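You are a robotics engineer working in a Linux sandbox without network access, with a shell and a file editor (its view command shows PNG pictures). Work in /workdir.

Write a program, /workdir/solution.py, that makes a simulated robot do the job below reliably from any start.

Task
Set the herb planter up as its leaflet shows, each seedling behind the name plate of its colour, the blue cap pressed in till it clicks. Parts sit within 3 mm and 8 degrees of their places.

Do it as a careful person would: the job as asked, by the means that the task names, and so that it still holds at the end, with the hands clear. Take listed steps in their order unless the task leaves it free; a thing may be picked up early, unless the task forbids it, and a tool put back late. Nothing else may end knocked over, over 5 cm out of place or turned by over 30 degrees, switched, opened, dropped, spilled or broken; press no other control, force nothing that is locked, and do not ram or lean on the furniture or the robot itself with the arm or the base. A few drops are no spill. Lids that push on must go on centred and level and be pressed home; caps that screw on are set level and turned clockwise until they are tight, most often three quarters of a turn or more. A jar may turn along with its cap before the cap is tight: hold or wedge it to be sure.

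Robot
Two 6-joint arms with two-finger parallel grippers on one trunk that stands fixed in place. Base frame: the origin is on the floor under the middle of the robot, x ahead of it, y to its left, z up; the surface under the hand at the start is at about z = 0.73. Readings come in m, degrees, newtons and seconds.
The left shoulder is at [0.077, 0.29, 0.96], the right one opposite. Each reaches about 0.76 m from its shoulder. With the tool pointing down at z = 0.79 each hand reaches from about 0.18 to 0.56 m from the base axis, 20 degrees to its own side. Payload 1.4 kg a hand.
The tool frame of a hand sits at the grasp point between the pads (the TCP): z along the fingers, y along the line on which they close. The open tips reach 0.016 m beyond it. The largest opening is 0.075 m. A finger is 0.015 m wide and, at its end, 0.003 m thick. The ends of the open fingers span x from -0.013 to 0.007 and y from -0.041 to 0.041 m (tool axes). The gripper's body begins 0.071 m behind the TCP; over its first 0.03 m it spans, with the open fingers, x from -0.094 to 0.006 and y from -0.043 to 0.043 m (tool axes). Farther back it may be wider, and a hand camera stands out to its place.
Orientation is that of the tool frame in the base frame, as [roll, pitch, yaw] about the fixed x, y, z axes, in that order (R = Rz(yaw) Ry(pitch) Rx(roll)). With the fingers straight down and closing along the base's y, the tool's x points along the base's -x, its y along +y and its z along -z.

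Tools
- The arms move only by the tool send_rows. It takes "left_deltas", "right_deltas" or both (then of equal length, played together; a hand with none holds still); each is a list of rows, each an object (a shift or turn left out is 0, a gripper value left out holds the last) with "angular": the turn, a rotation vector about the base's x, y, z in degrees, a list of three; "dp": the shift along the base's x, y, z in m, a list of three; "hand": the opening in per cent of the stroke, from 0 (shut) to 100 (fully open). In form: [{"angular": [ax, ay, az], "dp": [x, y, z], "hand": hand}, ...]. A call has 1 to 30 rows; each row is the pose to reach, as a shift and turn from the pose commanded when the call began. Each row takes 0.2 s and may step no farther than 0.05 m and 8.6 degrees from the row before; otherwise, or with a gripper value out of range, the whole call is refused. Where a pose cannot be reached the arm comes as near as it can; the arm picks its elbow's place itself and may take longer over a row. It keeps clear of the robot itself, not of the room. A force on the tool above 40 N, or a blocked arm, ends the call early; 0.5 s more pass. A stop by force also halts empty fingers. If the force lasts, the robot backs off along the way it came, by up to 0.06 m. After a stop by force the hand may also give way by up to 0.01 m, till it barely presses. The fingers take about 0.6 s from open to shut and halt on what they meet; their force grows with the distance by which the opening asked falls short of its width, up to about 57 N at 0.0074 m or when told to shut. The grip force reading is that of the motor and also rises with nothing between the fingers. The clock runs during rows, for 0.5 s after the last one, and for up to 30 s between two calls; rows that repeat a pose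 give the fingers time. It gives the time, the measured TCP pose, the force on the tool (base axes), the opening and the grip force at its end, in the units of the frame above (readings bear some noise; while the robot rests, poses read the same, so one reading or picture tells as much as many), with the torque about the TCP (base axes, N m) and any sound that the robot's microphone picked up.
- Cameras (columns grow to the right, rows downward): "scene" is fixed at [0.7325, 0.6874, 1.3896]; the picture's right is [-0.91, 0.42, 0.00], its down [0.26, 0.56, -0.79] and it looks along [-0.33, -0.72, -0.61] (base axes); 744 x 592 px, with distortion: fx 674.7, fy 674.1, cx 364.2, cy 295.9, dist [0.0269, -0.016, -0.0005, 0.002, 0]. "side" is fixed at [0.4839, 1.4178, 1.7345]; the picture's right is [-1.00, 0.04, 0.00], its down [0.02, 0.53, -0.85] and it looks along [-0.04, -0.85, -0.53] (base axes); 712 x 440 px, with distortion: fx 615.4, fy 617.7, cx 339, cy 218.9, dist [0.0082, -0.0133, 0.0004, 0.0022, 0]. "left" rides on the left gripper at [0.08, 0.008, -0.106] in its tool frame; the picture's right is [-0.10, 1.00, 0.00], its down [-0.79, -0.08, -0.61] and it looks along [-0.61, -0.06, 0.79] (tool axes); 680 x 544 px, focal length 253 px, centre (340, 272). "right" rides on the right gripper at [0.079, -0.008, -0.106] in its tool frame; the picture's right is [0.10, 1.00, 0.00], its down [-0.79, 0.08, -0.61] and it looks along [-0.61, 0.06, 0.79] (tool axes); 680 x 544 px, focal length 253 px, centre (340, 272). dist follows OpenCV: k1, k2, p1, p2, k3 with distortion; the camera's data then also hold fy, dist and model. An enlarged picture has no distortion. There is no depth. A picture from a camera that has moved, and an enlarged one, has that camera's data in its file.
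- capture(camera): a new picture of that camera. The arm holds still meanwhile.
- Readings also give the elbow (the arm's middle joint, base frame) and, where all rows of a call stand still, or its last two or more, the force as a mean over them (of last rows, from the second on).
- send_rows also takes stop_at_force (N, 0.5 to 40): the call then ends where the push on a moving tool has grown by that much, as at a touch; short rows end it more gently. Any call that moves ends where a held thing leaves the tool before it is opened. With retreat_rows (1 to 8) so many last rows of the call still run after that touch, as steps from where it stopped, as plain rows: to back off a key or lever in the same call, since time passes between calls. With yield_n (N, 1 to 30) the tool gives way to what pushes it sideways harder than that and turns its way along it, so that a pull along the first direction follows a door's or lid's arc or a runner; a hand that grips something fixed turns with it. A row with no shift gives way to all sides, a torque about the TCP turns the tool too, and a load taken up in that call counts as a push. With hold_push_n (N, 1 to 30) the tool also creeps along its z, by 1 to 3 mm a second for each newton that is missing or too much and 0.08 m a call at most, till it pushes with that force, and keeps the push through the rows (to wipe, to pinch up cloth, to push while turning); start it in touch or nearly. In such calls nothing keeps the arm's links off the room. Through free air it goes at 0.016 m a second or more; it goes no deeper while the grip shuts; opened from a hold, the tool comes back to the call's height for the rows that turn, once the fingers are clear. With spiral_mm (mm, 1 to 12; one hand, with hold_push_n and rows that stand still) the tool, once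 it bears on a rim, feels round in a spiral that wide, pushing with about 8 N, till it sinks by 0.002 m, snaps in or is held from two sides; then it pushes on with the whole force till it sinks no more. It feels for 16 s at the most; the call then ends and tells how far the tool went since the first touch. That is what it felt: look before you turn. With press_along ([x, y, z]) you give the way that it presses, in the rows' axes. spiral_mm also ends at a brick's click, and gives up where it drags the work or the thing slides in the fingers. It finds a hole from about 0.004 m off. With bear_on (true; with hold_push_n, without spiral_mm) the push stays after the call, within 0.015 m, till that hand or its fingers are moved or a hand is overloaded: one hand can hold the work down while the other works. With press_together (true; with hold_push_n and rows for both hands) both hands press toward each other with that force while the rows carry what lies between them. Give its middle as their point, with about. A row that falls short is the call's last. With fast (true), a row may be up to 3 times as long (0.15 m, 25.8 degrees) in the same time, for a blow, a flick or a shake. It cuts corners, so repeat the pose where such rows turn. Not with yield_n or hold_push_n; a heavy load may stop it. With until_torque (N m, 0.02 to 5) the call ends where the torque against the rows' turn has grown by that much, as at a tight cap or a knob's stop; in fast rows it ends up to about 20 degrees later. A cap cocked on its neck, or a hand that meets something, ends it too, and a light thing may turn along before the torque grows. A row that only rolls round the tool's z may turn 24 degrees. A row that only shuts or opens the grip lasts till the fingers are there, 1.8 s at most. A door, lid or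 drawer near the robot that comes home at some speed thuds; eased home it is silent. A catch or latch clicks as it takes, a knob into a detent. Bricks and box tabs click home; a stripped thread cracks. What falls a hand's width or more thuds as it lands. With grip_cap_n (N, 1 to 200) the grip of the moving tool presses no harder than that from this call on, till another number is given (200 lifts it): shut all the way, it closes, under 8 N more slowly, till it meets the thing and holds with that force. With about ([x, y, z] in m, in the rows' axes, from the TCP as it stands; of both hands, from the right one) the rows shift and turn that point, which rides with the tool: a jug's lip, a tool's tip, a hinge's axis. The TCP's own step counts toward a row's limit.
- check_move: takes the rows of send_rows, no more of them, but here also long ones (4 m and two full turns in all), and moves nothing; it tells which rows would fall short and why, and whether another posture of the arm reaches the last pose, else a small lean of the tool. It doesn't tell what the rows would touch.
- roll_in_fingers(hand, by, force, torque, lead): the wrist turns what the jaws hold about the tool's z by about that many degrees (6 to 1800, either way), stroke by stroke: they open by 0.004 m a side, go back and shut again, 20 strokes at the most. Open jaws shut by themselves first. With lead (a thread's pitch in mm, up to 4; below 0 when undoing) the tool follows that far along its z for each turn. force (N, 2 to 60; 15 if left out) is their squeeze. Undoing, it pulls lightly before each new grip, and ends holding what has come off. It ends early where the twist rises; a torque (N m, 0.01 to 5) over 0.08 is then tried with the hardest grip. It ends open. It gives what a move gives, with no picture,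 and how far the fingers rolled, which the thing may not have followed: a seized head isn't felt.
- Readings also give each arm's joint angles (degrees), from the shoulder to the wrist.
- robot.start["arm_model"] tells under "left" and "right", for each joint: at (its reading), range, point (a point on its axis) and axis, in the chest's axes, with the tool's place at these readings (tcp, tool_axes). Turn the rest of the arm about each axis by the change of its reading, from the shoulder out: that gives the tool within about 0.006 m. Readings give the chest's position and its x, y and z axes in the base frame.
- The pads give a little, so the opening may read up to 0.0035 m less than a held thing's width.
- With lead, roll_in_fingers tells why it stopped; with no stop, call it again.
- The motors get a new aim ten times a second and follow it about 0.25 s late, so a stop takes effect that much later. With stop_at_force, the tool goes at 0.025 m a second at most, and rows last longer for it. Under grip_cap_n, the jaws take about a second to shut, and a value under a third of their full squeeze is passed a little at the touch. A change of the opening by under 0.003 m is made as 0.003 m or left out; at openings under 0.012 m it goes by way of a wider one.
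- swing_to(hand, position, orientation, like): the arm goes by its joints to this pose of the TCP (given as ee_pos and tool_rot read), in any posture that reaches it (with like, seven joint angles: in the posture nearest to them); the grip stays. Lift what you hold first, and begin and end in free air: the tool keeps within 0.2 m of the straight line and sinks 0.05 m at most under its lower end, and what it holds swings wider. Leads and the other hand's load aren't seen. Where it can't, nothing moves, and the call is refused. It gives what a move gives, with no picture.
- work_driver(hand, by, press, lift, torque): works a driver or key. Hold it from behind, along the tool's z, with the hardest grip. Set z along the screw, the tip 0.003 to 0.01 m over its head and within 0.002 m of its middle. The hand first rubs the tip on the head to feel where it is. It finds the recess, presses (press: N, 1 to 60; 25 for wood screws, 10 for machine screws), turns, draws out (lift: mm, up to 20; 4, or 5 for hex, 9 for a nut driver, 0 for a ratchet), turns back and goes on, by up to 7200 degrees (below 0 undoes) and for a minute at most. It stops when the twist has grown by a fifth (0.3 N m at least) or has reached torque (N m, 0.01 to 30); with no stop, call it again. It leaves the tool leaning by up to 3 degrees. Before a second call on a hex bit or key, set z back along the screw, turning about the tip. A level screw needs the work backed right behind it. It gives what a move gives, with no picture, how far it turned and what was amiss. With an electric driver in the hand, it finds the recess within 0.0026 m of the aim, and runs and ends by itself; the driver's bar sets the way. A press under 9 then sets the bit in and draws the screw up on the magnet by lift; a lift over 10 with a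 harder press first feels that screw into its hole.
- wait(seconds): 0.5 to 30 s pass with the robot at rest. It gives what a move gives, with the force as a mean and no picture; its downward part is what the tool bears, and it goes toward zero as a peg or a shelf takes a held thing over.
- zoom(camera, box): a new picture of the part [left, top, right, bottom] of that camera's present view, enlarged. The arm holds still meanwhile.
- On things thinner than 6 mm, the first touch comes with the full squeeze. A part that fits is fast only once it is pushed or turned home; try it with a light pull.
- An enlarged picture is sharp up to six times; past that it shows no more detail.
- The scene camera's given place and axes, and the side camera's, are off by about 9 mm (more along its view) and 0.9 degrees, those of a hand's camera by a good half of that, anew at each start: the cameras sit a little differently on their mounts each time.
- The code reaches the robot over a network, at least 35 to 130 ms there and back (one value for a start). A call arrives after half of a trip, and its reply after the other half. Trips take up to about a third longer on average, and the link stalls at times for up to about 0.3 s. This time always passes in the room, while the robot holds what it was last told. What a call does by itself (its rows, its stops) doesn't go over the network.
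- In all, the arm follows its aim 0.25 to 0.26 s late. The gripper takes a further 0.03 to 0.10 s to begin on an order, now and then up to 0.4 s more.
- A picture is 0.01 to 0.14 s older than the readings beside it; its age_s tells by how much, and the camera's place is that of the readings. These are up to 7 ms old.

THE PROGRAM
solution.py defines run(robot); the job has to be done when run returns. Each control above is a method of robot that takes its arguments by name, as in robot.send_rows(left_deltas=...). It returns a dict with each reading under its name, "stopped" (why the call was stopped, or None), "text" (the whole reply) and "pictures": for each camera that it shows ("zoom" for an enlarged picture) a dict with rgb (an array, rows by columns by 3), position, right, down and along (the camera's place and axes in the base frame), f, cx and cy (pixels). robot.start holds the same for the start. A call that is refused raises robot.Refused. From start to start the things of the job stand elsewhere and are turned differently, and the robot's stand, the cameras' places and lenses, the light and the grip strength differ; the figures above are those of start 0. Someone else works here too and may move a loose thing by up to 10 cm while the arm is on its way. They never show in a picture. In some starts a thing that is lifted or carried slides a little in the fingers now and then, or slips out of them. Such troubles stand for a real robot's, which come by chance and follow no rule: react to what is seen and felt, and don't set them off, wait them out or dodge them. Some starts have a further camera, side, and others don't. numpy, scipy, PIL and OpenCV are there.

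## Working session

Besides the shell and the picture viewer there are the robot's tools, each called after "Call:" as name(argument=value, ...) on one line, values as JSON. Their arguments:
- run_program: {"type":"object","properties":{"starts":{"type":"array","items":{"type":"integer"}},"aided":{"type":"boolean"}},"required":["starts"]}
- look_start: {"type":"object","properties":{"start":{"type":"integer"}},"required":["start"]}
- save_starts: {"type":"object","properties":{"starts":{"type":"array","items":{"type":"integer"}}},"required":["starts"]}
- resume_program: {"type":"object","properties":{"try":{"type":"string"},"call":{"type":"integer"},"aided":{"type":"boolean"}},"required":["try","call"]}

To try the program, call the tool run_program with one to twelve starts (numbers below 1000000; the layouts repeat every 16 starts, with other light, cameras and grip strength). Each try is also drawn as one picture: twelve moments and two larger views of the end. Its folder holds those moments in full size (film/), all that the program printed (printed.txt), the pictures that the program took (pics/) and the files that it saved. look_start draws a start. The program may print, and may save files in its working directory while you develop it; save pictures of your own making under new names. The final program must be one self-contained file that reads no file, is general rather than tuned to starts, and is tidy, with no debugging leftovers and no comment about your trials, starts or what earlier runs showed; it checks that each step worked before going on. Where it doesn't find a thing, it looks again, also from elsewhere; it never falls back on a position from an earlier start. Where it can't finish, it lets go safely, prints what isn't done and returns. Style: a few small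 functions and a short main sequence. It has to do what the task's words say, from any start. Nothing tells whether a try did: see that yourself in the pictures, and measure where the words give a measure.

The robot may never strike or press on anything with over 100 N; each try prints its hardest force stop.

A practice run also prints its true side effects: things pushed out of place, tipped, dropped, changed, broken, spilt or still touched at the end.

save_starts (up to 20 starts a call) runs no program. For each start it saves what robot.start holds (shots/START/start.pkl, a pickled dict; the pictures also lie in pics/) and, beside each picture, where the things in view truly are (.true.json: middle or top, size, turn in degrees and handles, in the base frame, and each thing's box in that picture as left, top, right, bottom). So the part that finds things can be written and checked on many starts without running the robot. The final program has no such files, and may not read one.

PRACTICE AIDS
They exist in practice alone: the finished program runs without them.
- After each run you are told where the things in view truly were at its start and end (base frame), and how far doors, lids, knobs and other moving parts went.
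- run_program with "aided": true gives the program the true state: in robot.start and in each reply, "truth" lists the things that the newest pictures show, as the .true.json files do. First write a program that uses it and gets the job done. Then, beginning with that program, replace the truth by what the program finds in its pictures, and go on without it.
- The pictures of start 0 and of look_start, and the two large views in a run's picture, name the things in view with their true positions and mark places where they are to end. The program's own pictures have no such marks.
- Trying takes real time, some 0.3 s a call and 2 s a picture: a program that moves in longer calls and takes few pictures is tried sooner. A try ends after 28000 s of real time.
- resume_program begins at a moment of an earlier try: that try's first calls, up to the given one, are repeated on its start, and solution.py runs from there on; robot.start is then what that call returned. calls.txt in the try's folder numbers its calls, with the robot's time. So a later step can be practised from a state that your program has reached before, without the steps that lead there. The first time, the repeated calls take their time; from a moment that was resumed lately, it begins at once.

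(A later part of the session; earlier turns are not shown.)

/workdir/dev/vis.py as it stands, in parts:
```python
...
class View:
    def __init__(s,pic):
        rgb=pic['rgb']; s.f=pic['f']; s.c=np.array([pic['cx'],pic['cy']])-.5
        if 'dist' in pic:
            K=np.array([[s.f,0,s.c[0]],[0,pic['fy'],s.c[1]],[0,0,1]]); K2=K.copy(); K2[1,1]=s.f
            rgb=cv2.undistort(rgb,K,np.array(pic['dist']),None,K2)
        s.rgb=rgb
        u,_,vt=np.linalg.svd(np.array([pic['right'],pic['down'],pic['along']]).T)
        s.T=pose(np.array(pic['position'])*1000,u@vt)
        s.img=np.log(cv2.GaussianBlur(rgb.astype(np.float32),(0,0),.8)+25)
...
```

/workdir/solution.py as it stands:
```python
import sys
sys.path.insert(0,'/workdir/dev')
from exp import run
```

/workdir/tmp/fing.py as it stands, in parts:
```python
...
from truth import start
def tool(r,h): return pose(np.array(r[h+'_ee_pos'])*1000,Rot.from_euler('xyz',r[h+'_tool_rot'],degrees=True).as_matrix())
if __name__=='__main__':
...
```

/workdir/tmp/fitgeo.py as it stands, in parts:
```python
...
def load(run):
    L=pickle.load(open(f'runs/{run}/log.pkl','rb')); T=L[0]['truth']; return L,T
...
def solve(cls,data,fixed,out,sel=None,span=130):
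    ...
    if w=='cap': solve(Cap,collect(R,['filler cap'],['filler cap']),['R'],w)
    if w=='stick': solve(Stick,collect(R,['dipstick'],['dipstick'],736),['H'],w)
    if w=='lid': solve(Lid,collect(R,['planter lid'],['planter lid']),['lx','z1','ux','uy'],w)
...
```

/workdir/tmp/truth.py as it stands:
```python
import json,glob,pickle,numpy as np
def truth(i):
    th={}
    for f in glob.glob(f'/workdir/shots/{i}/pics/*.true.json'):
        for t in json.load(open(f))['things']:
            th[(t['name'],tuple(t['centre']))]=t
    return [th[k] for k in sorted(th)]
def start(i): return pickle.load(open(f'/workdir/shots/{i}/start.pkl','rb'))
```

```bash
cd /workdir; cat > dev/p1_shapes.py <<'E'
import itertools

import cv2
import numpy as np
from scipy.spatial.transform import Rotation

# ---------------------------------------------------------------- geometry (mm and degrees)

TABLE = 730.0


def pose(p=(0, 0, 0), R=np.eye(3)):
    T = np.eye(4)
    T[:3, :3], T[:3, 3] = R, p
    return T


def turn(*v):
    """Rotation matrix of a rotation vector."""
    return cv2.Rodrigues(np.radians(np.array(v, float)))[0]


def angles(R):
    """Rotation vector of a rotation matrix."""
    return Rotation.from_matrix(R[:3, :3]).as_rotvec(degrees=True)


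def twist(x):
    return pose(x[:3], turn(*x[3:]))


def untwist(T):
    return np.r_[T[:3, 3], angles(T)]


def inv(T):
    return pose(-T[:3, :3].T @ T[:3, 3], T[:3, :3].T)


def put(T, P):
    return P @ T[:3, :3].T + T[:3, 3]


def raised(T, dz):
    return pose((0, 0, dz)) @ T


def norm(v):
    return np.linalg.norm(v, axis=-1)


def grid(*axes):
    return np.array(list(itertools.product(*axes)), float)


def box_dist(P, lo, hi):
    q = np.maximum(np.array(lo, float) - P, P - np.array(hi, float))
    deepest = np.maximum(np.maximum(q[..., 0], q[..., 1]), q[..., 2])
    return norm(np.maximum(q, 0)) + np.minimum(deepest, 0)


def line(a, b, n):
    """n edge samples, each a point and its direction."""
    a, b = np.array(a, float), np.array(b, float)
    return np.hstack([a + (np.arange(n)[:, None] + .5) / n * (b - a), np.tile((b - a) / norm(b - a), (n, 1))])


def ring(r, z, x=0, n=28):
    a = np.arange(n) * 2 * np.pi / n
    return np.stack([x + r * np.cos(a), r * np.sin(a), z + 0 * a, -np.sin(a), np.cos(a), 0 * a], 1)


def rectangle(x0, x1, y0, y1, z, nx, ny, cut):
    return np.vstack([line((x0 + cut, y, z), (x1 - cut, y, z), nx) for y in (y0, y1)]
                     + [line((x, y0 + cut, z), (x, y1 - cut, z), ny) for x in (x0, x1)])


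def box_edges(lo, hi, n):
    return np.vstack([rectangle(lo[0], hi[0], lo[1], hi[1], z, n[0], n[1], .5) for z in (lo[2], hi[2])]
                     + [line((x, y, lo[2]), (x, y, hi[2]), n[2]) for x in (lo[0], hi[0]) for y in (lo[1], hi[1])])


def box_skin(lo, hi, step):
    P = grid(*[np.linspace(a, b, int(np.ceil((b - a) / step)) + 1) for a, b in zip(lo, hi)])
    return P[box_dist(P, lo, hi) > -1e-6]


# ---------------------------------------------------------------- the shapes of the kit
# A shape has bounds (lo, hi), a distance function, the edges seen from an eye and skin points.

CUP_X, CAP_X, STICK_X, SLOT_Y = (-92, -28, 36), 86, 116, -53.7
FLOOR_Z, SLOT_Z, RIM_Z, LID_Z = 4.8, 14.8, 62, (7.5, 16)


class Block:
    def __init__(self, lo, hi, samples=(10, 4, 6)):
        self.lo, self.hi = np.array(lo, float), np.array(hi, float)
        self.lines, self.skin = box_edges(lo, hi, samples), box_skin(lo, hi, 8)

    def dist(self, P):
        return box_dist(P, self.lo, self.hi)

    def edges(self, eye):
        return self.lines


class Lid(Block):
    HOLES = [(x, 21.2) for x in CUP_X] + [(CAP_X, 10.45), (STICK_X, 4.75)]

    def __init__(self):
        super().__init__((-135, -29, LID_Z[0]), (135, 29, LID_Z[1]), (26, 8, 2))
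        self.lines = np.vstack([self.lines] + [ring(r, z, x, 24) for x, r in self.HOLES for z in LID_Z])
        self.skin = self.skin[self.dist(self.skin) < .1]

    def dist(self, P):
        holes = [r - np.hypot(P[..., 0] - x, P[..., 1]) for x, r in self.HOLES]
        return np.max([super().dist(P)] + holes, 0)


class Trough:
    """Its origin lies under the middle of the tub; x runs to the right and y to the back."""
    lo, hi = np.array([-140., -66, 0]), np.array([140., 38, RIM_Z])
    lines = np.vstack([rectangle(-133, 133, -26.8, 26.8, FLOOR_Z, 24, 5, 8)]
                      + [rectangle(x - a, x + a, SLOT_Y - b, SLOT_Y + b, z, n, 3, .7) for x in CUP_X
                         for a, b, z, n in ((22.7, 2.6, SLOT_Z, 10), (26.5, 6.9, SLOT_Z, 7), (26.5, 6.9, FLOOR_Z, 7))])
    rounded = np.vstack([rectangle(-131, 131, -24.8, 24.8, RIM_Z - 2, 24, 6, 6),
                         rectangle(-138, 138, -64, 36, FLOOR_Z - 2, 24, 10, 3),
                         [row for x in (-1, 1) for y in (-1, 1) for row in line((x * 130, y * 23.8, 10), (x * 130, y * 23.8, 56), 6)]])
    skin = box_skin((-133, -27, 5), (133, 27, RIM_Z), 12)

    def dist(self, P):
        tub = np.maximum(box_dist(P, (-130.5, -24.3, 0), (130.5, 24.3, RIM_Z - 2.5)) - 2,
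                         -box_dist(P, (-129, -22.8, FLOOR_Z), (129, 22.8, 200)))
        Q = P - (0, SLOT_Y, 0)
        Q[..., 0] -= CUP_X[1] + 64 * np.clip(np.round((Q[..., 0] - CUP_X[1]) / 64), -1, 1)
        slots = np.maximum(box_dist(Q, (-26.5, -6.9, 0), (26.5, 6.9, SLOT_Z)),
                           -box_dist(Q, (-22.7, -2.6, FLOOR_Z), (22.7, 2.6, 200)))
        return np.min([tub, slots, box_dist(P, (-138, -64, 2), (138, 36, FLOOR_Z - 2)) - 2], 0)

    def edges(self, eye):
        side = np.cross(self.rounded[:, 3:], eye - self.rounded[:, :3])
        side = np.pad(2 * side / norm(side)[:, None], ((0, 0), (0, 3)))
        return np.vstack([self.lines, self.rounded + side, self.rounded - side])


class Lathe:
    """A round part, from its profile of (radius, height) and the rings that show as edges."""

    def __init__(self, profile, rings, bore=None, plant=None):
        self.profile, self.bore, self.plant = np.array(profile, float), bore, plant
        r, self.top = self.profile[:, 0].max(), profile[-1][1]
        self.lo, self.hi = np.array([-r, -r, 0]), np.array([r, r, plant or self.top])
        self.lines = np.vstack([ring(*c) for c in rings])
        heights = np.linspace(0, self.top, int(self.top / 5) + 2)
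        self.skin = np.vstack([ring(self.radius(z), z, n=14)[:, :3] for z in heights]
                              + [ring(r / 2, self.top, n=6)[:, :3]] * (not plant))

    def radius(self, z):
        return np.interp(z, self.profile[:, 1], self.profile[:, 0])

    def dist(self, P):
        r, z = np.hypot(P[..., 0], P[..., 1]), P[..., 2]
        d = np.maximum(r - self.radius(z), np.maximum(-z, z - self.top))
        if self.bore:
            d = np.maximum(d, np.minimum(self.bore - r, z - 3))
        if self.plant:
            d = np.minimum(d, np.maximum(r - 12, np.maximum(self.top - z, z - self.plant)))
        return d

    def edges(self, eye):
        found, bearing = [self.lines], np.arctan2(eye[1], eye[0])
        for (r0, z0), (r1, z1) in zip(self.profile, self.profile[1:]):
            if z1 - z0 > 3:
                half = np.arccos(np.clip((r0 + (r1 - r0) / (z1 - z0) * (eye[2] - z0)) / max(norm(eye[:2]), 1), -1, 1))
                found += [line((r0 * np.cos(a), r0 * np.sin(a), z0), (r1 * np.cos(a), r1 * np.sin(a), z1),
                               int((z1 - z0) / 2.5) + 2) for a in (bearing - half, bearing + half)]
        return np.vstack(found)


class Hand:
    """Fingers, gripper body and wrist in the tool frame, at a given opening."""
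    lo, hi = np.array([-100., -65, -190]), np.array([10., 65, 16])

    def __init__(self, gap):
        self.half = gap / 2

    def dist(self, P):
        x, y, z = P[..., 0], np.abs(P[..., 1]) - self.half, P[..., 2]
        finger = np.max([x - 6.5, np.interp(z, (-65, -45, -20, 0, 13), (-94, -46.4, -28.8, -15.9, -4.2)) - x,
                         -y, y - np.interp(z, (-55, -14, 13), (24.8, 7.6, 2.7)), z - 13.1, -75 - z], 0)
        wrist = np.maximum(np.hypot(x + 44, P[..., 1]) - 31, np.abs(z + 140) - 50)
        return np.min([finger, wrist, box_dist(P, (-94, -46, -100), (7, 46, -61))], 0)

    def edges(self, eye):
        found = []
        for s in (-1, 1):
            outer = [(6.5, s * (self.half + t), z) for t, z in ((0, 13.1), (2.7, 13.1), (7.55, -14), (21, -46))]
            inner = [(x, s * self.half, z) for x, z in ((6.5, 13.1), (-4.2, 13.1), (-15.9, 0), (-28.8, -20))]
            found += [line(a, b, int(norm(np.subtract(a, b)) / 2.2) + 1)
                      for path in (outer, inner) for a, b in zip(path, path[1:])]
        return np.vstack(found)


TROUGH, LID = Trough(), Lid()
PLATE = Block((-22, -2, 0), (22, 2, 36), (12, 2, 10))
RACK = Block((-110, -20, 0), (110, 20, 16))
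CUP = Lathe([(17.3, 0), (19.2, 20), (19.3, 36.4), (25.7, 36.41), (25.7, 44)],
            [(17.3, 0), (25.7, 36.4), (25.7, 44), (18, 44)], bore=17.5)
POT = Lathe([(13, 0), (16, 36.5), (16, 52)], [(13, 0), (16, 52)], plant=85)
CAP = Lathe([(9.3, 0), (10.2, 1.5), (10.2, 8), (13.5, 8.01), (13.5, 18.8), (12.3, 20)],
            [(9.3, 0), (13.5, 8), (13.5, 18.8), (12.3, 20)])
STICK = Lathe([(4, 0), (4, 53.8), (8, 53.81), (8, 66.5), (6.5, 68)], [(8, 53.8), (8, 66.5), (6.5, 68)])
JAR = Lathe([(24, 0), (24, 46)], [(24, 0), (24, 46)])
STAND = Lathe([(24, 0), (24, 28)], [(24, 28)])
E
cat > dev/p2_fit.py <<'E'
from p1_shapes import *
# ---------------------------------------------------------------- fitting shapes to pictures


class Body:
    """A thing, hand or camera: a pose on the table or on a parent body, and how far a fit may shift it."""

    def __init__(self, T, shape=None, parent=None, slack=0, name=""):
        self.T, self.shape, self.parent, self.name = T, shape, parent, name
        self.slack = np.zeros(6) + slack

    def chain(self):
        return [self] + (self.parent.chain() if self.parent else [])

    @property
    def world(self):
        return self.parent.world @ self.T if self.parent else self.T

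    def attach(self, parent):
        self.T, self.parent = inv(parent.world) @ self.world if parent else self.world, parent


class View:
    """A picture without distortion, the camera that took it, and the bodies that may hide things in it."""

    def __init__(self, picture, camera=None, hiders=()):
        self.rgb, self.f = picture["rgb"], picture["f"]
        self.centre = np.array([picture["cx"], picture["cy"]]) - .5
        if "dist" in picture:
            K = np.array([[self.f, 0, self.centre[0]], [0, self.f, self.centre[1]], [0, 0, 1]])
            lens = K.copy()
            lens[1, 1] = picture["fy"]
            self.rgb = cv2.undistort(self.rgb, lens, np.array(picture["dist"]), None, K)
        self.size = np.array(self.rgb.shape[1::-1])
        self.log = np.log(cv2.GaussianBlur(self.rgb.astype(np.float32), (0, 0), .8) + 25)
        self.camera, self.hiders = camera or Body(camera_pose(picture)), list(hiders)

    def pixels(self, Q):
        return Q[..., :2] / np.maximum(Q[..., 2:], 1) * self.f + self.centre

    def project(self, P):
        return self.pixels(put(inv(self.camera.world), P))

    def inside(self, uv, border=4):
        return (uv > border).all(-1) & (uv < self.size - 1 - border).all(-1)


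def camera_pose(picture):
    axes = np.array([picture["right"], picture["down"], picture["along"]]).T
    return pose(1000 * np.array(picture["position"]), Rotation.from_matrix(axes).as_matrix())


def hidden(P, eye, shape, margin):
    """Which points the shape hides from the eye, all in the shape's frame."""
    length = norm(eye - P)
    ray = (eye - P) / length[:, None] + 1e-9
    cuts = np.stack([(shape.lo - 2 - P) / ray, (shape.hi + 2 - P) / ray])
    t, end = np.maximum(cuts.min(0).max(1), 1.), np.minimum(cuts.max(0).min(1), length - 5)
    result, live = np.zeros(len(P), bool), np.flatnonzero(t < end)
    while len(live):
        steps = t[live, None] + np.arange(12) * 1.3
        d = shape.dist(P[live, None] + steps[..., None] * ray[live, None])
        result[live] = ((d < np.minimum(margin, .4 * steps - 1.5).clip(-.25)) & (steps < end[live, None])).any(1)
        t[live] = steps[:, -1] + np.maximum(1.3, .7 * d[:, -1])
        live = live[~result[live] & (t[live] < end[live])]
    return result


def in_sight(view, body, P, others):
    """Which of the body's points show in the view."""
    eye, W = view.camera.world[:3, 3], put(body.world, P)
    seen = view.inside(view.project(W)) & (put(inv(view.camera.world), W)[:, 2] > 20)
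    for other in [body] + [b for b in [*view.hiders, *others] if b is not body]:
        back = inv(other.world)
        if seen.any():
            seen[seen] = ~hidden(put(back, W[seen]), put(back, eye), other.shape, -.25 if other is body else 1.2)
    return seen


def edge_samples(view, body):
    """The body's edge points in the camera frame, their pixels and the edges' normals in the picture."""
    T = inv(view.camera.world) @ body.world
    E = body.shape.edges(inv(T)[:3, 3])
    Q = put(T, E[:, :3])
    uv = view.pixels(Q)
    along = view.pixels(Q + E[:, 3:] @ T[:3, :3].T) - uv
    return E[:, :3], Q, uv, along[:, ::-1] * (1, -1) / (norm(along)[:, None] + 1e-9)


def find_edges(view, uv, normal, reach):
    """The offset of the likeliest edge along each normal, and how clear it is."""
    s = np.arange(-reach - 1, reach + 1.01, .5)
    profile = 0
    for k in (-2.4, -1.2, 0, 1.2, 2.4):
        at = (uv[:, None] + s[:, None] * normal[:, None] + k * normal[:, None, ::-1] * (1, -1)).astype(np.float32)
        profile += cv2.remap(view.log, at[..., 0], at[..., 1], cv2.INTER_CUBIC, borderMode=cv2.BORDER_REPLICATE) / 5
    g, s = norm(profile[:, 2:] - profile[:, :-2]), s[2:-2]
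    a, b, c = g[:, :-2], g[:, 1:-1], g[:, 2:]
    merit = ((b >= a) & (b > c)) * np.sqrt(np.minimum(b, .25)) * np.exp(-(s / reach) ** 2)
    best = np.arange(len(uv)), merit.argmax(1)
    a, b, c = a[best], b[best], c[best]
    offset = s[best[1]] + .25 * np.clip((a - c) / np.minimum(a - 2 * b + c, -1e-9), -1, 1)
    return offset, np.clip((b - .015) / .05, 0, 1) * (merit[best] > 0)


def pixel_slopes(view, body, Q, normal, free):
    """How each edge sample moves along its normal as the free bodies shift and turn."""
    pull = view.f / Q[:, 2:] * np.c_[normal, -(normal * Q[:, :2]).sum(1) / Q[:, 2]]
    J = np.zeros((len(Q), len(free), 6))
    for k, b in enumerate(free):
        sign = (b in body.chain()) - (b in view.camera.chain())
        if sign:
            T = inv(b.world) @ view.camera.world
            local = pull @ T[:3, :3].T
            J[:, k] = sign * np.c_[local, np.radians(np.cross(put(T, Q), local))]
    return J.reshape(len(Q), -1)


def fit(pairs, others=(), reaches=(8, 5, 3, 2, 2)):
    """Shift every body that has slack until the edges of the (view, body) pairs lie on those of the pictures.

    Returns for each pair how many edge samples are in sight and what share of them agrees.
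    """
    free = list({id(b): b for v, body in pairs for b in v.camera.chain() + body.chain() if b.slack.any()}.values())
    origin, stiffness = [b.T for b in free], np.maximum(np.ravel([b.slack for b in free]), 1e-4) ** -2.
    seen = {}
    for round_, reach in enumerate(reaches):
        rows = {}
        for k, (view, body) in enumerate(pairs):
            P, Q, uv, normal = edge_samples(view, body)
            if round_ in (0, len(reaches) - 2):
                seen[k] = in_sight(view, body, P, others)
            if seen[k].any():
                Q, uv, normal = Q[seen[k]], uv[seen[k]], normal[seen[k]]
                rows[k] = (pixel_slopes(view, body, Q, normal, free), *find_edges(view, uv, normal, reach))
        if not rows or not free:
            break
        J, offset, clear = (np.concatenate(column) for column in zip(*rows.values()))
        x, dx = np.ravel([untwist(inv(T) @ b.T) for T, b in zip(origin, free)]), np.zeros(J.shape[1])
        for sharpness in (2, 2.4, 2.8, 3.2, 3.6):
            w = clear / (1 + ((offset - J @ dx) * sharpness / reach) ** 2) ** 2 / max(1, reach / 3) ** 2
            dx = np.linalg.solve(J.T @ (J * w[:, None]) + np.diag(stiffness), J.T @ (w * offset) - stiffness * x)
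        for b, step in zip(free, dx.reshape(-1, 6)):
            b.T = b.T @ twist(step)
    return [(len(rows[k][1]), np.mean((np.abs(rows[k][1]) < 1.2) * rows[k][2])) if k in rows else (0, 0.)
            for k in range(len(pairs))]


def edge_maps(view, blur):
    """For eight directions of the normal, how near a clear edge of that direction is."""
    smooth = cv2.GaussianBlur(view.log, (0, 0), .8)
    gx, gy = cv2.Sobel(smooth, -1, 1, 0) / 8, cv2.Sobel(smooth, -1, 0, 1) / 8
    maps = [np.clip(norm(c * gx + s * gy) - 2 * norm(c * gy - s * gx), 0, .025) * 40
            for c, s in ring(1, 0, n=16)[:8, :2].astype(np.float32)]
    return np.array([cv2.GaussianBlur(m, (0, 0), blur) for m in maps])


def edge_score(view, maps, uv, normal):
    """Mean edge evidence under the pixels uv, for any number of trial poses."""
    direction = np.round(np.arctan2(normal[..., 1], normal[..., 0]) * 8 / np.pi).astype(int) % 8
    u, v = np.moveaxis(np.clip(np.round(uv), 0, view.size - 1).astype(int), -1, 0)
    return (maps[direction, v, u] * view.inside(uv, 1)).mean(-1)


def sight(view, mover, bodies, span, step):
    """Turn the mover about the view's camera to where the bodies' edges agree best with the picture."""
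    samples = [(edge_samples(view, b), b) for b in bodies]
    parts = [(Q[k], n[k]) for (P, Q, _, n), b in samples for k in [in_sight(view, b, P, bodies)]]
    Q, normal = (np.concatenate(column) for column in zip(*parts))
    if len(Q) < 20:
        return
    keep = slice(None, None, len(Q) // 350 + 1)
    ticks = np.arange(-span, span + step / 2, step)
    turns = grid(ticks, ticks, ticks[::2])
    moved = np.einsum("kij,nj->kni", Rotation.from_rotvec(turns, degrees=True).as_matrix(), Q[keep])
    score = edge_score(view, edge_maps(view, view.f * np.radians(step) / 2.5), view.pixels(moved), normal[keep])
    C = view.camera.world
    change = C @ pose(R=turn(*-turns[score.argmax()])) @ inv(C)
    mover.T = mover.T @ inv(mover.world) @ change @ mover.world
E
cat > dev/dbg.py <<'E'
from p2_fit import *
import p2_fit
def draw(view,bodies,scale=1,gain=.65,others=None):
    im=(255*(view.rgb[:,:,::-1]/255.)**gain).astype(np.uint8); im=cv2.resize(im,None,fx=scale,fy=scale,interpolation=cv2.INTER_CUBIC)
    for b in bodies:
        P,Q,uv,n=edge_samples(view,b); k=in_sight(view,b,P,bodies if others is None else others)
        if not k.any(): continue
        off,w=find_edges(view,uv[k],n[k],2)
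        for u,o,c in zip(uv[k],off,w):
            cv2.circle(im,tuple(np.int32(((u+.5)*scale-.5)*8)),8,(0,255,0) if abs(o)<1.2 and c>.2 else (0,0,255),-1,cv2.LINE_AA,3)
    return im
def tool(r,h): return pose(np.array(r[h+'_ee_pos'])*1000,Rotation.from_euler('xyz',r[h+'_tool_rot'],degrees=True).as_matrix())
def true_bodies(T):
    out=[]
    for t in T:
        n=t['name']; s=TROUGH if 'trough' in n else LID if 'lid' in n else CUP if 'cup' in n else POT if 'seedl' in n else PLATE if 'name pl' in n else CAP if 'cap' in n else STICK if n=='dipstick' else JAR if 'jar' in n else None
        if s is None: continue
        W=pose((t['centre'][0]*1000,t['centre'][1]*1000,t['foot_top_z'][0]*1000),turn(0,0,t['yaw']))
        if s is TROUGH: W=W@pose((0,14,0))
        out.append(Body(W,s,name=n))
    return out
E
cat > tmp/errfit.py <<'E'
import sys,pickle,time; sys.path[:0]=['/workdir/dev','/workdir/tmp']
from dbg import *
from truth import truth
run=sys.argv[1]; L=pickle.load(open(f'runs/{run}/log.pkl','rb'))
B=true_bodies(truth(int(run.split('start')[1])%16)); B=[b for b in B if b.shape is not JAR]
out=[]; pairs=[]; t0=time.time()
for h in('left','right'):
    Z=[l for l in L if l['cam']==h and l['tag']=='fz']
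    base=Body(np.eye(4)); cam=Body(inv(tool(Z[0]['read'],h))@camera_pose(Z[0]['pic']),parent=base,slack=[4,4,7,.3,.3,.3]); M0=cam.T
    ps=[(View(l['pic'],cam),Body(np.eye(4),Hand(l['read'][h+'_finger_gap']*1000),base)) for l in Z]
    best=None
    for dx in(-5,0,5):
      for dy in(-5,0,5):
        cam.T=M0@pose((dx,dy,0)); q=fit(ps,reaches=(24,16,10,6,4,2,2))
        s=sum(a[1] for a in q)
        if best is None or s>best[0]: best=s,cam.T
    M=best[1]; print(h,'mount',untwist(inv(M0)@M).round(2),best[0]/2)
    err=np.eye(4)
    for l in L:
        if l['cam']!=h or l['tag']=='fz': continue
        Tr=camera_pose(l['pic'])@inv(M0); Tr=tool(l['read'],h)
        hand=Body(Tr@err,Hand(l['read'][h+'_finger_gap']*1000),slack=[8,8,8,3,3,3]); v=View(l['pic'],Body(M,parent=hand),[hand])
        sight(v,hand,B,7,.7)
        q=fit([(v,b) for b in B],B,(10,7,5,3,2,2)); n=sum(a for a,b in q); g=sum(a*b for a,b in q)/max(n,1)
        if g>.45: err=inv(Tr)@hand.T; pairs+=[(v,b) for b in B]; out.append((h,l,hand,Tr))
        else: print('bad',h,n,g)
print(time.time()-t0)
for b in B: b.slack=np.array([.4,.4,.2 if b.shape in(PLATE,STICK) else 0,*([2,2] if b.shape in(PLATE,STICK) else [0,0]),.4])
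fit(pairs,B,(3,2,2))
res=[]
for h,l,hand,Tr in out:
    e=np.r_[hand.T[:3,3]-Tr[:3,3],angles(inv(Tr)@hand.T)]
    res.append((h,l['tag'],l['read'][h+'_joint angles'],Tr,hand.T,l['read'][h+'_wrist_force']))
    if len(sys.argv)>2 and h=='left': print(h[0],l['tag'],np.round(l['read'][h+'_joint angles']).astype(int),e.round(1))
pickle.dump(res,open(f'tmp/err_{run}.pkl','wb'))
E
time python3 tmp/errfit.py 007_start15 v;  python3 tmp/errfit.py 007_start23
```

```text
left mount [ 0.93  3.79  1.73  0.05 -0.   -0.04] 0.4195146
bad left 1302 0.36417297
bad left 1187 0.36580926
bad left 1197 0.40136573
bad left 1179 0.4218393
bad left 1282 0.35213637
bad left 1136 0.43754354
bad left 1250 0.41622514
bad left 1242 0.4171422
right mount [-3.76 -2.09  1.28 -0.39  0.03 -0.08] 0.8414491
bad right 779 0.17643876
bad right 807 0.16072921
bad right 757 0.16153716
bad right 762 0.13138577
bad right 916 0.17359997
bad right 757 0.16092022
bad right 777 0.18640038
20.355029821395874
l wide [46 45  0 62 62 94 21] [ 3.8 -2.6 -3.6 -0.4 -0.6  0.3]
l wide [42 43  0 70 58 93 11] [ 6.4 -2.2 -8.4 -1.4 -0.7  0.1]
l wide [34 46  0 63 44 96 12] [ 7.5 -2.5 -2.4 -0.7 -0.9  0.1]
l wide [ 20  43   0  67  57  88 -12] [ 5.   0.1 -4.1 -0.8 -0.2  0.1]
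l wide [ 26  44   0  56  53 100  20] [ 7.3 -1.4 -1.  -1.  -0.8 -0.3]
l wide [ 32  45   0  55  53  84 -13] [ 3.3 -4.7 -5.7 -1.3 -1.2  0.3]
l wide [19 40  0 68 56 92 11] [ 6.7  2.2 -4.5 -0.4 -0.8  0.1]
l wide [16 46  0 70 26 90  0] [ 9.7 -2.2  0.9 -0.2 -1.2  0.6]
l wide [ 42  41   0  63  49  84 -12] [ 1.  -6.3 -6.7 -1.3 -0.7  0.4]
l wide [ 32  39   0  66  59  84 -17] [ 4.3 -5.  -6.  -1.4  0.   0. ]
l wide [41 46  0 62 51 94 12] [ 4.8 -4.3 -7.5 -1.  -1.5 -0.4]
l wide [41 22  0 97 58 99 65] [ 2.9  1.5 -8.4  0.1 -1.6 -0.3]
l wide [13 33  0 75 67 94 40] [ 3.   5.6 -2.6 -0.2 -1.   0.1]
l wide [19 33  0 73 70 94 50] [ 2.3  1.6 -2.5 -0.4 -1.1 -0.3]
l wide [ 32  25   0  90  57  89 -10] [ 5.8 -5.3 -5.1 -1.8  0.4  0.1]
l wide [35 16  0 98 60 98 53] [ 3.8  1.2 -7.7 -0.4 -1.6 -0.6]
l back [35 35  0 87 38 89 -1] [ 5.7 -4.2 -6.6 -1.7 -0.2 -0.1]
l back [35 34  0 88 37 90  1] [ 4.9 -5.5 -5.6 -1.6 -0.2  0.2]
l back [35 34  0 88 38 90 -1] [ 5.7 -5.  -6.3 -1.8 -0.2  0.1]
l back [35 35  0 87 40 90  1] [  6.2  -6.9 -11.8  -1.7  -0.1   0.2]
left mount [ -2.88   2.45 -10.21  -0.65  -0.16  -0.25] 0.9296581
bad left 949 0.26244622
bad left 1034 0.26640612
bad left 982 0.26470503
bad left 1040 0.24513851
bad left 916 0.25744253
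bad left 1018 0.30631027
bad left 981 0.23859347
right mount [ 2.18  3.03 -6.49 -0.23 -0.27  0.25] 0.91594136
bad right 1069 0.40995854
bad right 1049 0.3850127
bad right 1075 0.3688459
bad right 1063 0.43948245
bad right 1040 0.39374214
bad right 1076 0.38855833
bad right 1048 0.4135139
bad right 1096 0.39261082
19.894590139389038
real	0m23.899s
user	0m24.186s
sys	0m1.260s
```

```bash
cd /workdir
python3 - <<'E'
s=open('tmp/errfit.py').read()
s=s.replace("M=best[1]; print","M=cam.T=best[1]; ims.append(cv2.resize(draw(ps[0][0],[ps[0][1]]),(500,400),interpolation=cv2.INTER_AREA)); print")
s=s.replace("out=[]; pairs","ims=[]; bad=[]; out=[]; pairs")
s=s.replace("else: print('bad',h,n,g)","else: print('bad',h,n,round(g,2),end='; '); bad.append(draw(v,B,1.5)[100:600,100:850])")
s+="\nif bad: cv2.imwrite('tmp/a.png',np.vstack([np.hstack(ims+[ims[0]*0]),np.hstack([bad[0],bad[-1]])]))\n"
open('tmp/errfit.py','w').write(s)
E
rm -f tmp/a.png; python3 tmp/errfit.py 007_start15; ls tmp/a.png
```

```text
left mount [ 0.93  3.79  1.73  0.05 -0.   -0.04] 0.4195146
bad left 1302 0.36; bad left 1187 0.37; bad left 1197 0.4; bad left 1179 0.42; bad left 1282 0.35; bad left 1136 0.44; bad left 1250 0.42; bad left 1242 0.42; right mount [-3.76 -2.09  1.28 -0.39  0.03 -0.08] 0.8414491
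bad right 779 0.18; bad right 807 0.16; bad right 757 0.16; bad right 762 0.13; bad right 916 0.17; bad right 757 0.16; bad right 777 0.19; 24.18295454978943
tmp/a.png
```

View /workdir/tmp/a.png

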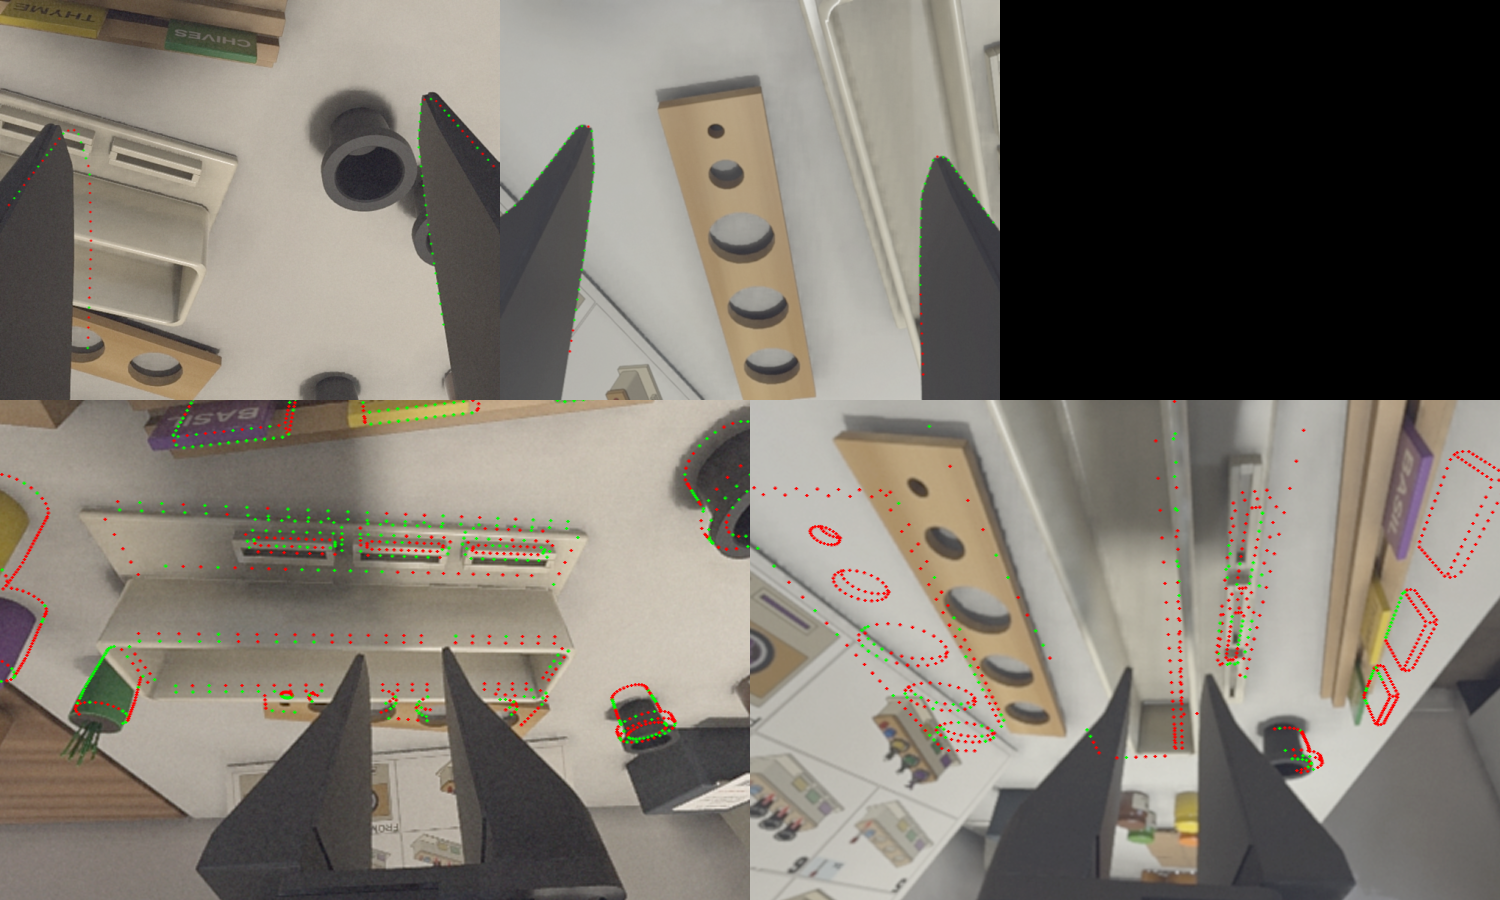

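```bash
cd /workdir; cat > tmp/colours.py <<'E'
import sys,pickle,time; sys.path[:0]=['/workdir/dev','/workdir/tmp']
from dbg import *
from truth import truth,start
from collections import defaultdict
D=defaultdict(list)
for i in range(16):
    d=start(i); B=true_bodies(truth(i))
    v=View(d['pictures']['scene']); v.camera.slack=np.array([5,5,9,.6,.6,.6])
    sight(v,v.camera,B,2,.2); q=fit([(v,b) for b in B],B,(5,3,2,2))
    rgb=cv2.GaussianBlur(v.rgb,(0,0),.8).astype(float)
    uv=v.project(grid(np.arange(300,600,10),np.arange(-150,150,10),[730])); uv=uv[v.inside(uv)].astype(int); c=rgb[uv[:,1],uv[:,0]]
    c=c[c.min(1)>np.percentile(c.min(1),50)]; white=np.median(c,0)
    print(i,white.round(),round(sum(a*b for a,b in q)/sum(a for a,b in q),2),end=' | ')
    hsv=cv2.cvtColor((rgb/white).astype(np.float32),cv2.COLOR_RGB2HSV)
    for b in B:
        if b.shape is JAR: continue
        P=b.shape.skin
        if b.shape is STICK: P=P[P[:,2]>55]
        k=in_sight(v,b,P,B); uv=v.project(put(b.world,P[k])); 
        if len(uv)<5: continue
        uv=(uv.mean(0)+(uv-uv.mean(0))*(.7 if b.shape not in(LID,TROUGH) else 1)).round().astype(int)
        D[b.name].append(np.median(hsv[uv[:,1],uv[:,0]],0))
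print()
for n,a in D.items(): print(n,np.percentile(a,[0,15,50,85,100],axis=0).T.round(2).tolist())
E
python3 tmp/colours.py | sed 's/\.[0-9]\{6,\}//g'
```

```text
0 [143. 133. 123.] 0.84 | 1 [194. 175. 154.] 0.73 | 2 [147. 144. 132.] 0.86 | 3 [126. 113.  98.] 0.83 | 4 [163. 148. 127.] 0.83 | 5 [174. 166. 150.] 0.85 | 6 [155. 136. 116.] 0.86 | 7 [171. 157. 141.] 0.78 | 8 [158. 156. 152.] 0.75 | 9 [166. 166. 154.] 0.86 | 10 [146. 143. 130.] 0.86 | 11 [165. 145. 127.] 0.67 | 12 [154. 145. 135.] 0.85 | 13 [140. 138. 124.] 0.82 | 14 [152. 145. 134.] 0.89 | 15 [137. 135. 126.] 0.81 | 
basil name plate [[258.97, 292.07, 308.68, 315.13, 323.69], [0.21, 0.22, 0.24, 0.26, 0.3], [0.32, 0.44, 0.55, 0.62, 0.64]]
basil seedling [[257.22, 262.18, 266.58, 269.0, 273.72], [0.33, 0.45, 0.47, 0.5, 0.53], [0.25, 0.37, 0.43, 0.47, 0.61]]
chives name plate [[51.33, 54.01, 62.59, 86.66, 145.19], [0.17, 0.27, 0.33, 0.35, 0.37], [0.23, 0.38, 0.56, 0.6, 0.62]]
chives seedling [[128.68, 131.49, 135.47, 138.5, 234.16], [0.13, 0.4, 0.43, 0.44, 0.45], [0.22, 0.37, 0.4, 0.44, 0.46]]
dipstick [[355.37, 357.56, 358.29, 358.72, 359.2], [0.42, 0.53, 0.59, 0.61, 0.66], [0.63, 0.75, 0.86, 0.92, 0.99]]
filler cap [[216.75, 218.42, 219.79, 221.31, 222.51], [0.4, 0.51, 0.57, 0.62, 0.71], [0.41, 0.54, 0.85, 1.04, 1.12]]
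growing cup [[225.12, 227.79, 235.28, 240.08, 249.39], [0.09, 0.12, 0.15, 0.18, 0.3], [0.15, 0.19, 0.23, 0.28, 0.33]]
planter lid [[31.13, 32.31, 32.91, 33.71, 34.2], [0.3, 0.37, 0.39, 0.4, 0.41], [0.57, 0.67, 0.88, 0.93, 0.94]]
planter trough [[45.13, 45.82, 49.16, 61.45, 223.94], [0.04, 0.05, 0.08, 0.09, 0.11], [0.48, 0.77, 0.85, 0.88, 0.9]]
thyme name plate [[39.17, 40.79, 41.79, 44.08, 45.58], [0.52, 0.55, 0.57, 0.6, 0.61], [0.4, 0.6, 0.67, 0.72, 0.97]]
thyme seedling [[45.15, 46.69, 47.78, 49.81, 51.27], [0.61, 0.63, 0.65, 0.67, 0.69], [0.39, 0.56, 0.63, 0.66, 0.81]]
```

```bash
cd /workdir; python3 - <<'E'
s=open('dev/p2_fit.py').read()
s=s[:s.index('def edge_maps')]
s=s.replace('''    def __init__(self, T, shape=None, parent=None, slack=0, name=""):
        self.T, self.shape, self.parent, self.name = T, shape, parent, name
''','''    def __init__(self, T, shape=None, parent=None, slack=0, name="", colour=None):
        self.T, self.shape, self.parent, self.name, self.colour = T, shape, parent, name, colour
''')
s=s.replace('''        self.camera, self.hiders = camera or Body(camera_pose(picture)), list(hiders)
''','''        self.camera, self.hiders = camera or Body(camera_pose(picture)), list(hiders)
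        self.white, self.pyramid = table_colour(self.rgb) if white is None else white, []

    def maps(self, level):
        """Evidence for edges in eight directions and for each colour, halved in size `level` times."""
        if not self.pyramid:
            self.pyramid.append(np.array(edge_maps(self.log) + colour_maps(self.rgb / self.white)))
        while len(self.pyramid) <= level:
            self.pyramid.append(np.array([cv2.pyrDown(m) for m in self.pyramid[-1]]))
        return self.pyramid[level]

    def evidence(self, Q, kinds, level):
        """What the maps of these kinds hold where the camera sees the points Q."""
        maps, uv = self.maps(level), self.pixels(Q)
        u, v = np.moveaxis(np.clip(uv / 2 ** level + .5, 0, np.array(maps.shape[:0:-1]) - 1).astype(int), -1, 0)
        return np.minimum(maps[kinds, v, u] * np.where(kinds < 8, 1.4 ** level, 1), 1)
''')
s=s.replace("camera=None, hiders=()):","camera=None, hiders=(), white=None):")
s=s.replace('''def camera_pose(''','''HUES = {"purple": (268, 30, .17), "green": (135, 40, .15), "yellow": (50, 10, .33), "blue": (218, 16, .22),
        "red": (357, 16, .28), "wood": (31, 10, .2), "cream": (50, 30, .035)}
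COLOURS = [*HUES, "black"]


def table_colour(rgb):
    pixels = rgb[::4, ::4].reshape(-1, 3)
    return np.median(pixels[pixels.min(1) >= np.percentile(pixels.min(1), 85)], 0).astype(np.float32)


def colour_maps(balanced):
    hue, sat, value = cv2.split(cv2.cvtColor(cv2.GaussianBlur(balanced, (0, 0), .8), cv2.COLOR_RGB2HSV))
    maps = [np.clip(3 - 2.5 * np.abs((hue - h + 180) % 360 - 180) / width, 0, 1) * np.clip(2.5 * sat / s - 2, 0, 1)
            for h, width, s in HUES.values()]
    maps[-1] *= np.clip((.24 - sat) * 15, 0, 1)
    return maps + [np.clip((.46 - value) * 8, 0, 1) * np.clip((.42 - sat) * 8, 0, 1)]


def edge_maps(log):
    gx, gy = cv2.Sobel(log, -1, 1, 0) / 8, cv2.Sobel(log, -1, 0, 1) / 8
    xx, xy, yy = (cv2.GaussianBlur(cv2.transform(m, np.ones((1, 3))), (0, 0), .7) for m in (gx * gx, gx * gy, gy * gy))
    strength, direction = np.sqrt(xx + yy), np.arctan2(2 * xy, xx - yy)
    crest = np.clip((strength - .008) * 40, 0, 1) * np.clip(3 * strength / (cv2.dilate(strength, np.ones((5, 5))) + 1e-6) - 1.5, 0, 1)
    return [crest * np.clip(2.2 * np.cos(direction - k * np.pi / 4) - 1, 0, 1) for k in range(8)]


def camera_pose(''')
s+='''def marks(view, body, others, most):
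    """Points of the body that show, in the camera frame, with the kind of evidence that each should meet."""
    P, Q, _, normal = edge_samples(view, body)
    kinds = np.round(np.arctan2(normal[:, 1], normal[:, 0]) * 8 / np.pi).astype(int) % 8
    found = [(Q, kinds, in_sight(view, body, P, others))]
    if body.colour:
        P = body.shape.painted
        found.append((put(inv(view.camera.world) @ body.world, P), np.full(len(P), 8 + COLOURS.index(body.colour)),
                      in_sight(view, body, P, others)))
    picks = [np.flatnonzero(seen) for _, _, seen in found]
    picks = [k[np.linspace(0, len(k) - 1, min(len(k), n)).astype(int)] for k, n in zip(picks, (most, most // 2))]
    return (np.concatenate([column[i][k] for column, k in zip(found, picks)]) for i in (0, 1))


def twists(X):
    T = np.tile(np.eye(4), (len(X), 1, 1))
    T[:, :3, :3], T[:, :3, 3] = Rotation.from_rotvec(X[:, 3:], degrees=True).as_matrix(), X[:, :3]
    return T


def shifted(view, mover, Q, changes):
    """The camera-frame points Q after each of these changes to the mover."""
    A = inv(view.camera.world) @ mover.world
    T = (A @ (np.linalg.inv(changes) if mover in view.camera.chain() else changes) @ inv(A)).astype(np.float32)
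    return Q.astype(np.float32) @ T[:, :3, :3].transpose(0, 2, 1) + T[:, None, :3, 3]


def search(pairs, mover, others=()):
    """Shift one body, well beyond its slack, to where the pairs agree best with their pictures, coarse to fine."""
    found = [(view, *marks(view, body, others, 400 // len(pairs) + 20)) for view, body in pairs]
    found = [entry for entry in found if len(entry[1])]
    if not found:
        return
    probes = twists(np.vstack([np.zeros(6), np.diag(mover.slack) / 10]))
    moves = np.hstack([view.pixels(shifted(view, mover, Q, probes)).reshape(7, -1) for view, Q, _ in found])
    metric = 100 * (moves[1:] - moves[0]) @ (moves[1:] - moves[0]).T / moves.shape[1]
    top = int(np.clip(np.log2(np.sqrt(np.trace(metric))) - .5, 1, 4))
    random = np.random.default_rng(0)
    X = random.normal(size=(2000, 6)) * random.uniform(.3, 1.8, (2000, 1)) * (mover.slack > 0)
    for level in [*np.repeat(range(top, 0, -1), 2), 0, 0]:
        changes = twists(X * mover.slack)
        score = np.hstack([view.evidence(shifted(view, mover, Q, changes), kinds, level) for view, Q, kinds in found])
        X = X[np.argsort(.002 * (X ** 2).sum(1) - score.mean(1))[:30]]
        steps = random.multivariate_normal(np.zeros(6), np.linalg.inv(metric * 3 / 4 ** level + 2 * np.eye(6)), 600)
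        X = np.vstack([X, np.tile(X, (20, 1)) + steps * (mover.slack > 0)])
    mover.T = mover.T @ twist(X[0] * mover.slack)
'''
open('dev/p2_fit.py','w').write(s)
s=open('dev/p1_shapes.py').read()
s=s.replace("self.lines, self.skin = box_edges(lo, hi, samples), box_skin(lo, hi, 8)\n","self.lines, self.skin = box_edges(lo, hi, samples), box_skin(lo, hi, 8)\n        self.painted = self.skin\n")
s=s.replace("        self.skin = self.skin[self.dist(self.skin) < .1]\n","        top = grid(np.arange(-131, 132, 9), (-25, -13, 0, 13, 25), [LID_Z[1]])\n        self.painted = top[self.dist(top - (0, 0, 4)) < -2]\n")
s=s.replace("    skin = box_skin((-133, -27, 5), (133, 27, RIM_Z), 12)\n","    painted = np.vstack([grid(range(-120, 121, 20), (-27, -22.5, 22.5, 27), (20, 45)),\n                         grid(range(-120, 121, 20), (-38, 0), [FLOOR_Z])])\n")
s=s.replace("rings, bore=None, plant=None):","rings, bore=None, plant=None, painted_from=0):")
s=s.replace("* (not plant))\n","* (not plant))\n        self.painted = self.skin[self.skin[:, 2] >= painted_from]\n")
s=s.replace("(8, 66.5), (6.5, 68)])\nJAR","(8, 66.5), (6.5, 68)],\n              painted_from=54)\nJAR")
open('dev/p1_shapes.py','w').write(s)
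s=open('dev/dbg.py').read()
s=s.replace("out.append(Body(W,s,name=n))","c={'bas':'purple','chi':'green','thy':'yellow','fil':'blue','dip':'red','gro':'black'}.get(n[:3],'wood' if s is LID else 'cream' if s is TROUGH else None)\n        out.append(Body(W,s,name=n,colour=c))\n        if n=='thyme name plate': out.append(Body(raised(W,-6),RACK,name='rack'))")
open('dev/dbg.py','w').write(s)
s=open('tmp/errfit.py').read()
a=s.index("    best=None"); b=s.index("    M=cam.T=best[1]")
s=s[:a]+"    search(ps,cam); q=fit(ps,reaches=(4,3,2,2)); best=sum(a[1] for a in q),cam.T\n"+s[b:]
s=s.replace("sight(v,hand,B,7,.7)","search([(v,b) for b in B],hand,O)").replace("B,(10,7,5,3,2,2))","O,(4,3,2,2))").replace("slack=[8,8,8,3,3,3]","slack=[6,6,6,2,2,2]").replace("Body(Tr@err,","Body(Tr,")
s=s.replace("B=[b for b in B if b.shape is not JAR]","O=B; B=[b for b in B if b.shape not in(JAR,RACK)]").replace("fit(pairs,B,","fit(pairs,O,").replace("if g>.45:","print(round(g,2),end=' ')\n        if g>.45:")
open('tmp/errfit.py','w').write(s)
E
time python3 tmp/errfit.py 007_start15 v;  python3 tmp/errfit.py 007_start23
```

```text
left mount [ 1.69  3.61  8.71 -0.19  0.45 -0.3 ] 0.84637344
0.82 0.81 0.78 0.72 0.82 0.82 0.77 0.85 0.87 0.78 0.83 0.78 0.8 0.82 0.79 0.76 0.74 0.73 0.76 0.77 0.77 0.72 0.77 0.76 0.77 0.76 0.77 0.74 right mount [-3.85 -2.15  1.26 -0.43  0.07 -0.12] 0.8542696
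0.7 0.82 0.67 0.68 0.67 0.59 0.73 0.7 0.74 0.73 0.63 0.64 0.75 0.74 0.69 0.7 0.73 0.69 0.7 0.69 0.74 0.72 0.7 0.69 0.7 0.68 0.72 0.7 19.233836889266968
l wide [46 45  0 62 62 94 21] [-1.4 -3.3 -3.7 -1.  -0.6  0.6]
l wide [42 43  0 70 58 93 11] [ 0.5 -0.5 -3.8 -1.3 -0.5  0.5]
l wide [34 46  0 63 44 96 12] [ 0.8 -2.7  1.  -0.8 -0.3  0.4]
l wide [ 20  43   0  67  57  88 -12] [-0.8  2.6  0.1 -0.6 -0.   0.6]
l wide [ 26  44   0  56  53 100  20] [ 1.1 -1.8  2.3 -0.8 -0.3  0.1]
l wide [ 32  45   0  55  53  84 -13] [-3.4 -1.  -2.7 -1.3 -1.   0.7]
l wide [19 40  0 68 56 92 11] [ 0.8  2.5 -0.4 -0.1 -0.4  0.6]
l wide [16 46  0 70 26 90  0] [ 1.1 -2.   4.8 -0.5 -0.4  1. ]
l wide [ 42  41   0  63  49  84 -12] [-4.3 -1.5 -3.9 -1.1 -0.5  0.9]
l wide [ 32  39   0  66  59  84 -17] [-0.9 -0.7 -1.9 -1.3  0.3  0.5]
l wide [41 46  0 62 51 94 12] [-1.8 -2.8 -4.1 -0.9 -1.2  0.1]
l wide [41 22  0 97 58 99 65] [-2.2 -1.9 -3.8  0.2 -1.3  0.2]
l wide [13 33  0 75 67 94 40] [-1.   2.7  3.2 -0.1 -0.5  0.6]
l wide [19 33  0 73 70 94 50] [-1.1 -1.5  2.8 -0.2 -0.7  0.3]
l wide [ 32  25   0  90  57  89 -10] [ 0.5 -2.2  0.  -1.6  0.6  0.6]
l wide [35 16  0 98 60 98 53] [-1.8 -1.4 -3.1 -0.1 -1.3 -0.1]
l back [35 35  0 87 38 89 -1] [-0.2 -1.1 -2.8 -1.5  0.   0.4]
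l back [35 34  0 88 37 90  1] [-1.4 -2.5 -1.8 -1.4 -0.   0.7]
l back [35 34  0 88 38 90 -1] [-0.6 -1.6 -1.6 -1.6  0.   0.6]
l back [35 35  0 87 40 90  1] [-1.6 -2.2 -2.8 -1.4  0.1  0.7]
l back [35 34  0 87 40 90  0] [-0.5 -1.9 -1.2 -1.6 -0.1  0.6]
l back [35 35  0 88 36 90  0] [-1.4 -1.5 -2.9 -1.5  0.2  0.7]
l back [35 35  0 87 41 92  0] [-0.2 -2.3 -2.  -1.2 -0.4  0.6]
l back [35 33  0 89 35 88  0] [-1.7 -0.1 -1.8 -1.4 -0.   0.6]
l back [35 35  0 86 41 89  0] [-0.2 -2.1 -2.7 -1.5 -0.1  0.5]
l back [35 33  0 88 35 92  0] [-3.1 -1.6 -1.9 -1.3  0.5  0.8]
l back [35 35  0 87 40 90  2] [-1.3 -1.9 -1.6 -1.3 -0.4  0.8]
l back [35 34  0 87 38 88 -2] [-0.1 -1.6 -2.  -1.5  0.   0.3]
left mount [ -2.95   2.27 -10.24  -0.73  -0.13  -0.28] 0.9216516
0.82 0.79 0.85 0.78 0.93 0.86 0.77 0.96 0.88 0.79 0.82 0.85 0.88 0.85 0.83 0.83 0.76 0.76 0.74 0.78 0.77 0.75 0.75 0.75 0.79 0.77 0.75 0.77 right mount [ 2.29  3.03 -6.48 -0.22 -0.31  0.3 ] 0.900677
0.84 0.82 0.87 0.8 0.82 0.79 0.86 0.86 0.83 0.86 0.84 0.81 0.8 0.81 0.83 0.88 0.8 0.74 0.78 0.77 0.78 0.79 0.77 0.79 0.79 0.79 0.77 0.75 19.337618350982666
real	0m25.675s
user	0m25.934s
sys	0m2.657s
```

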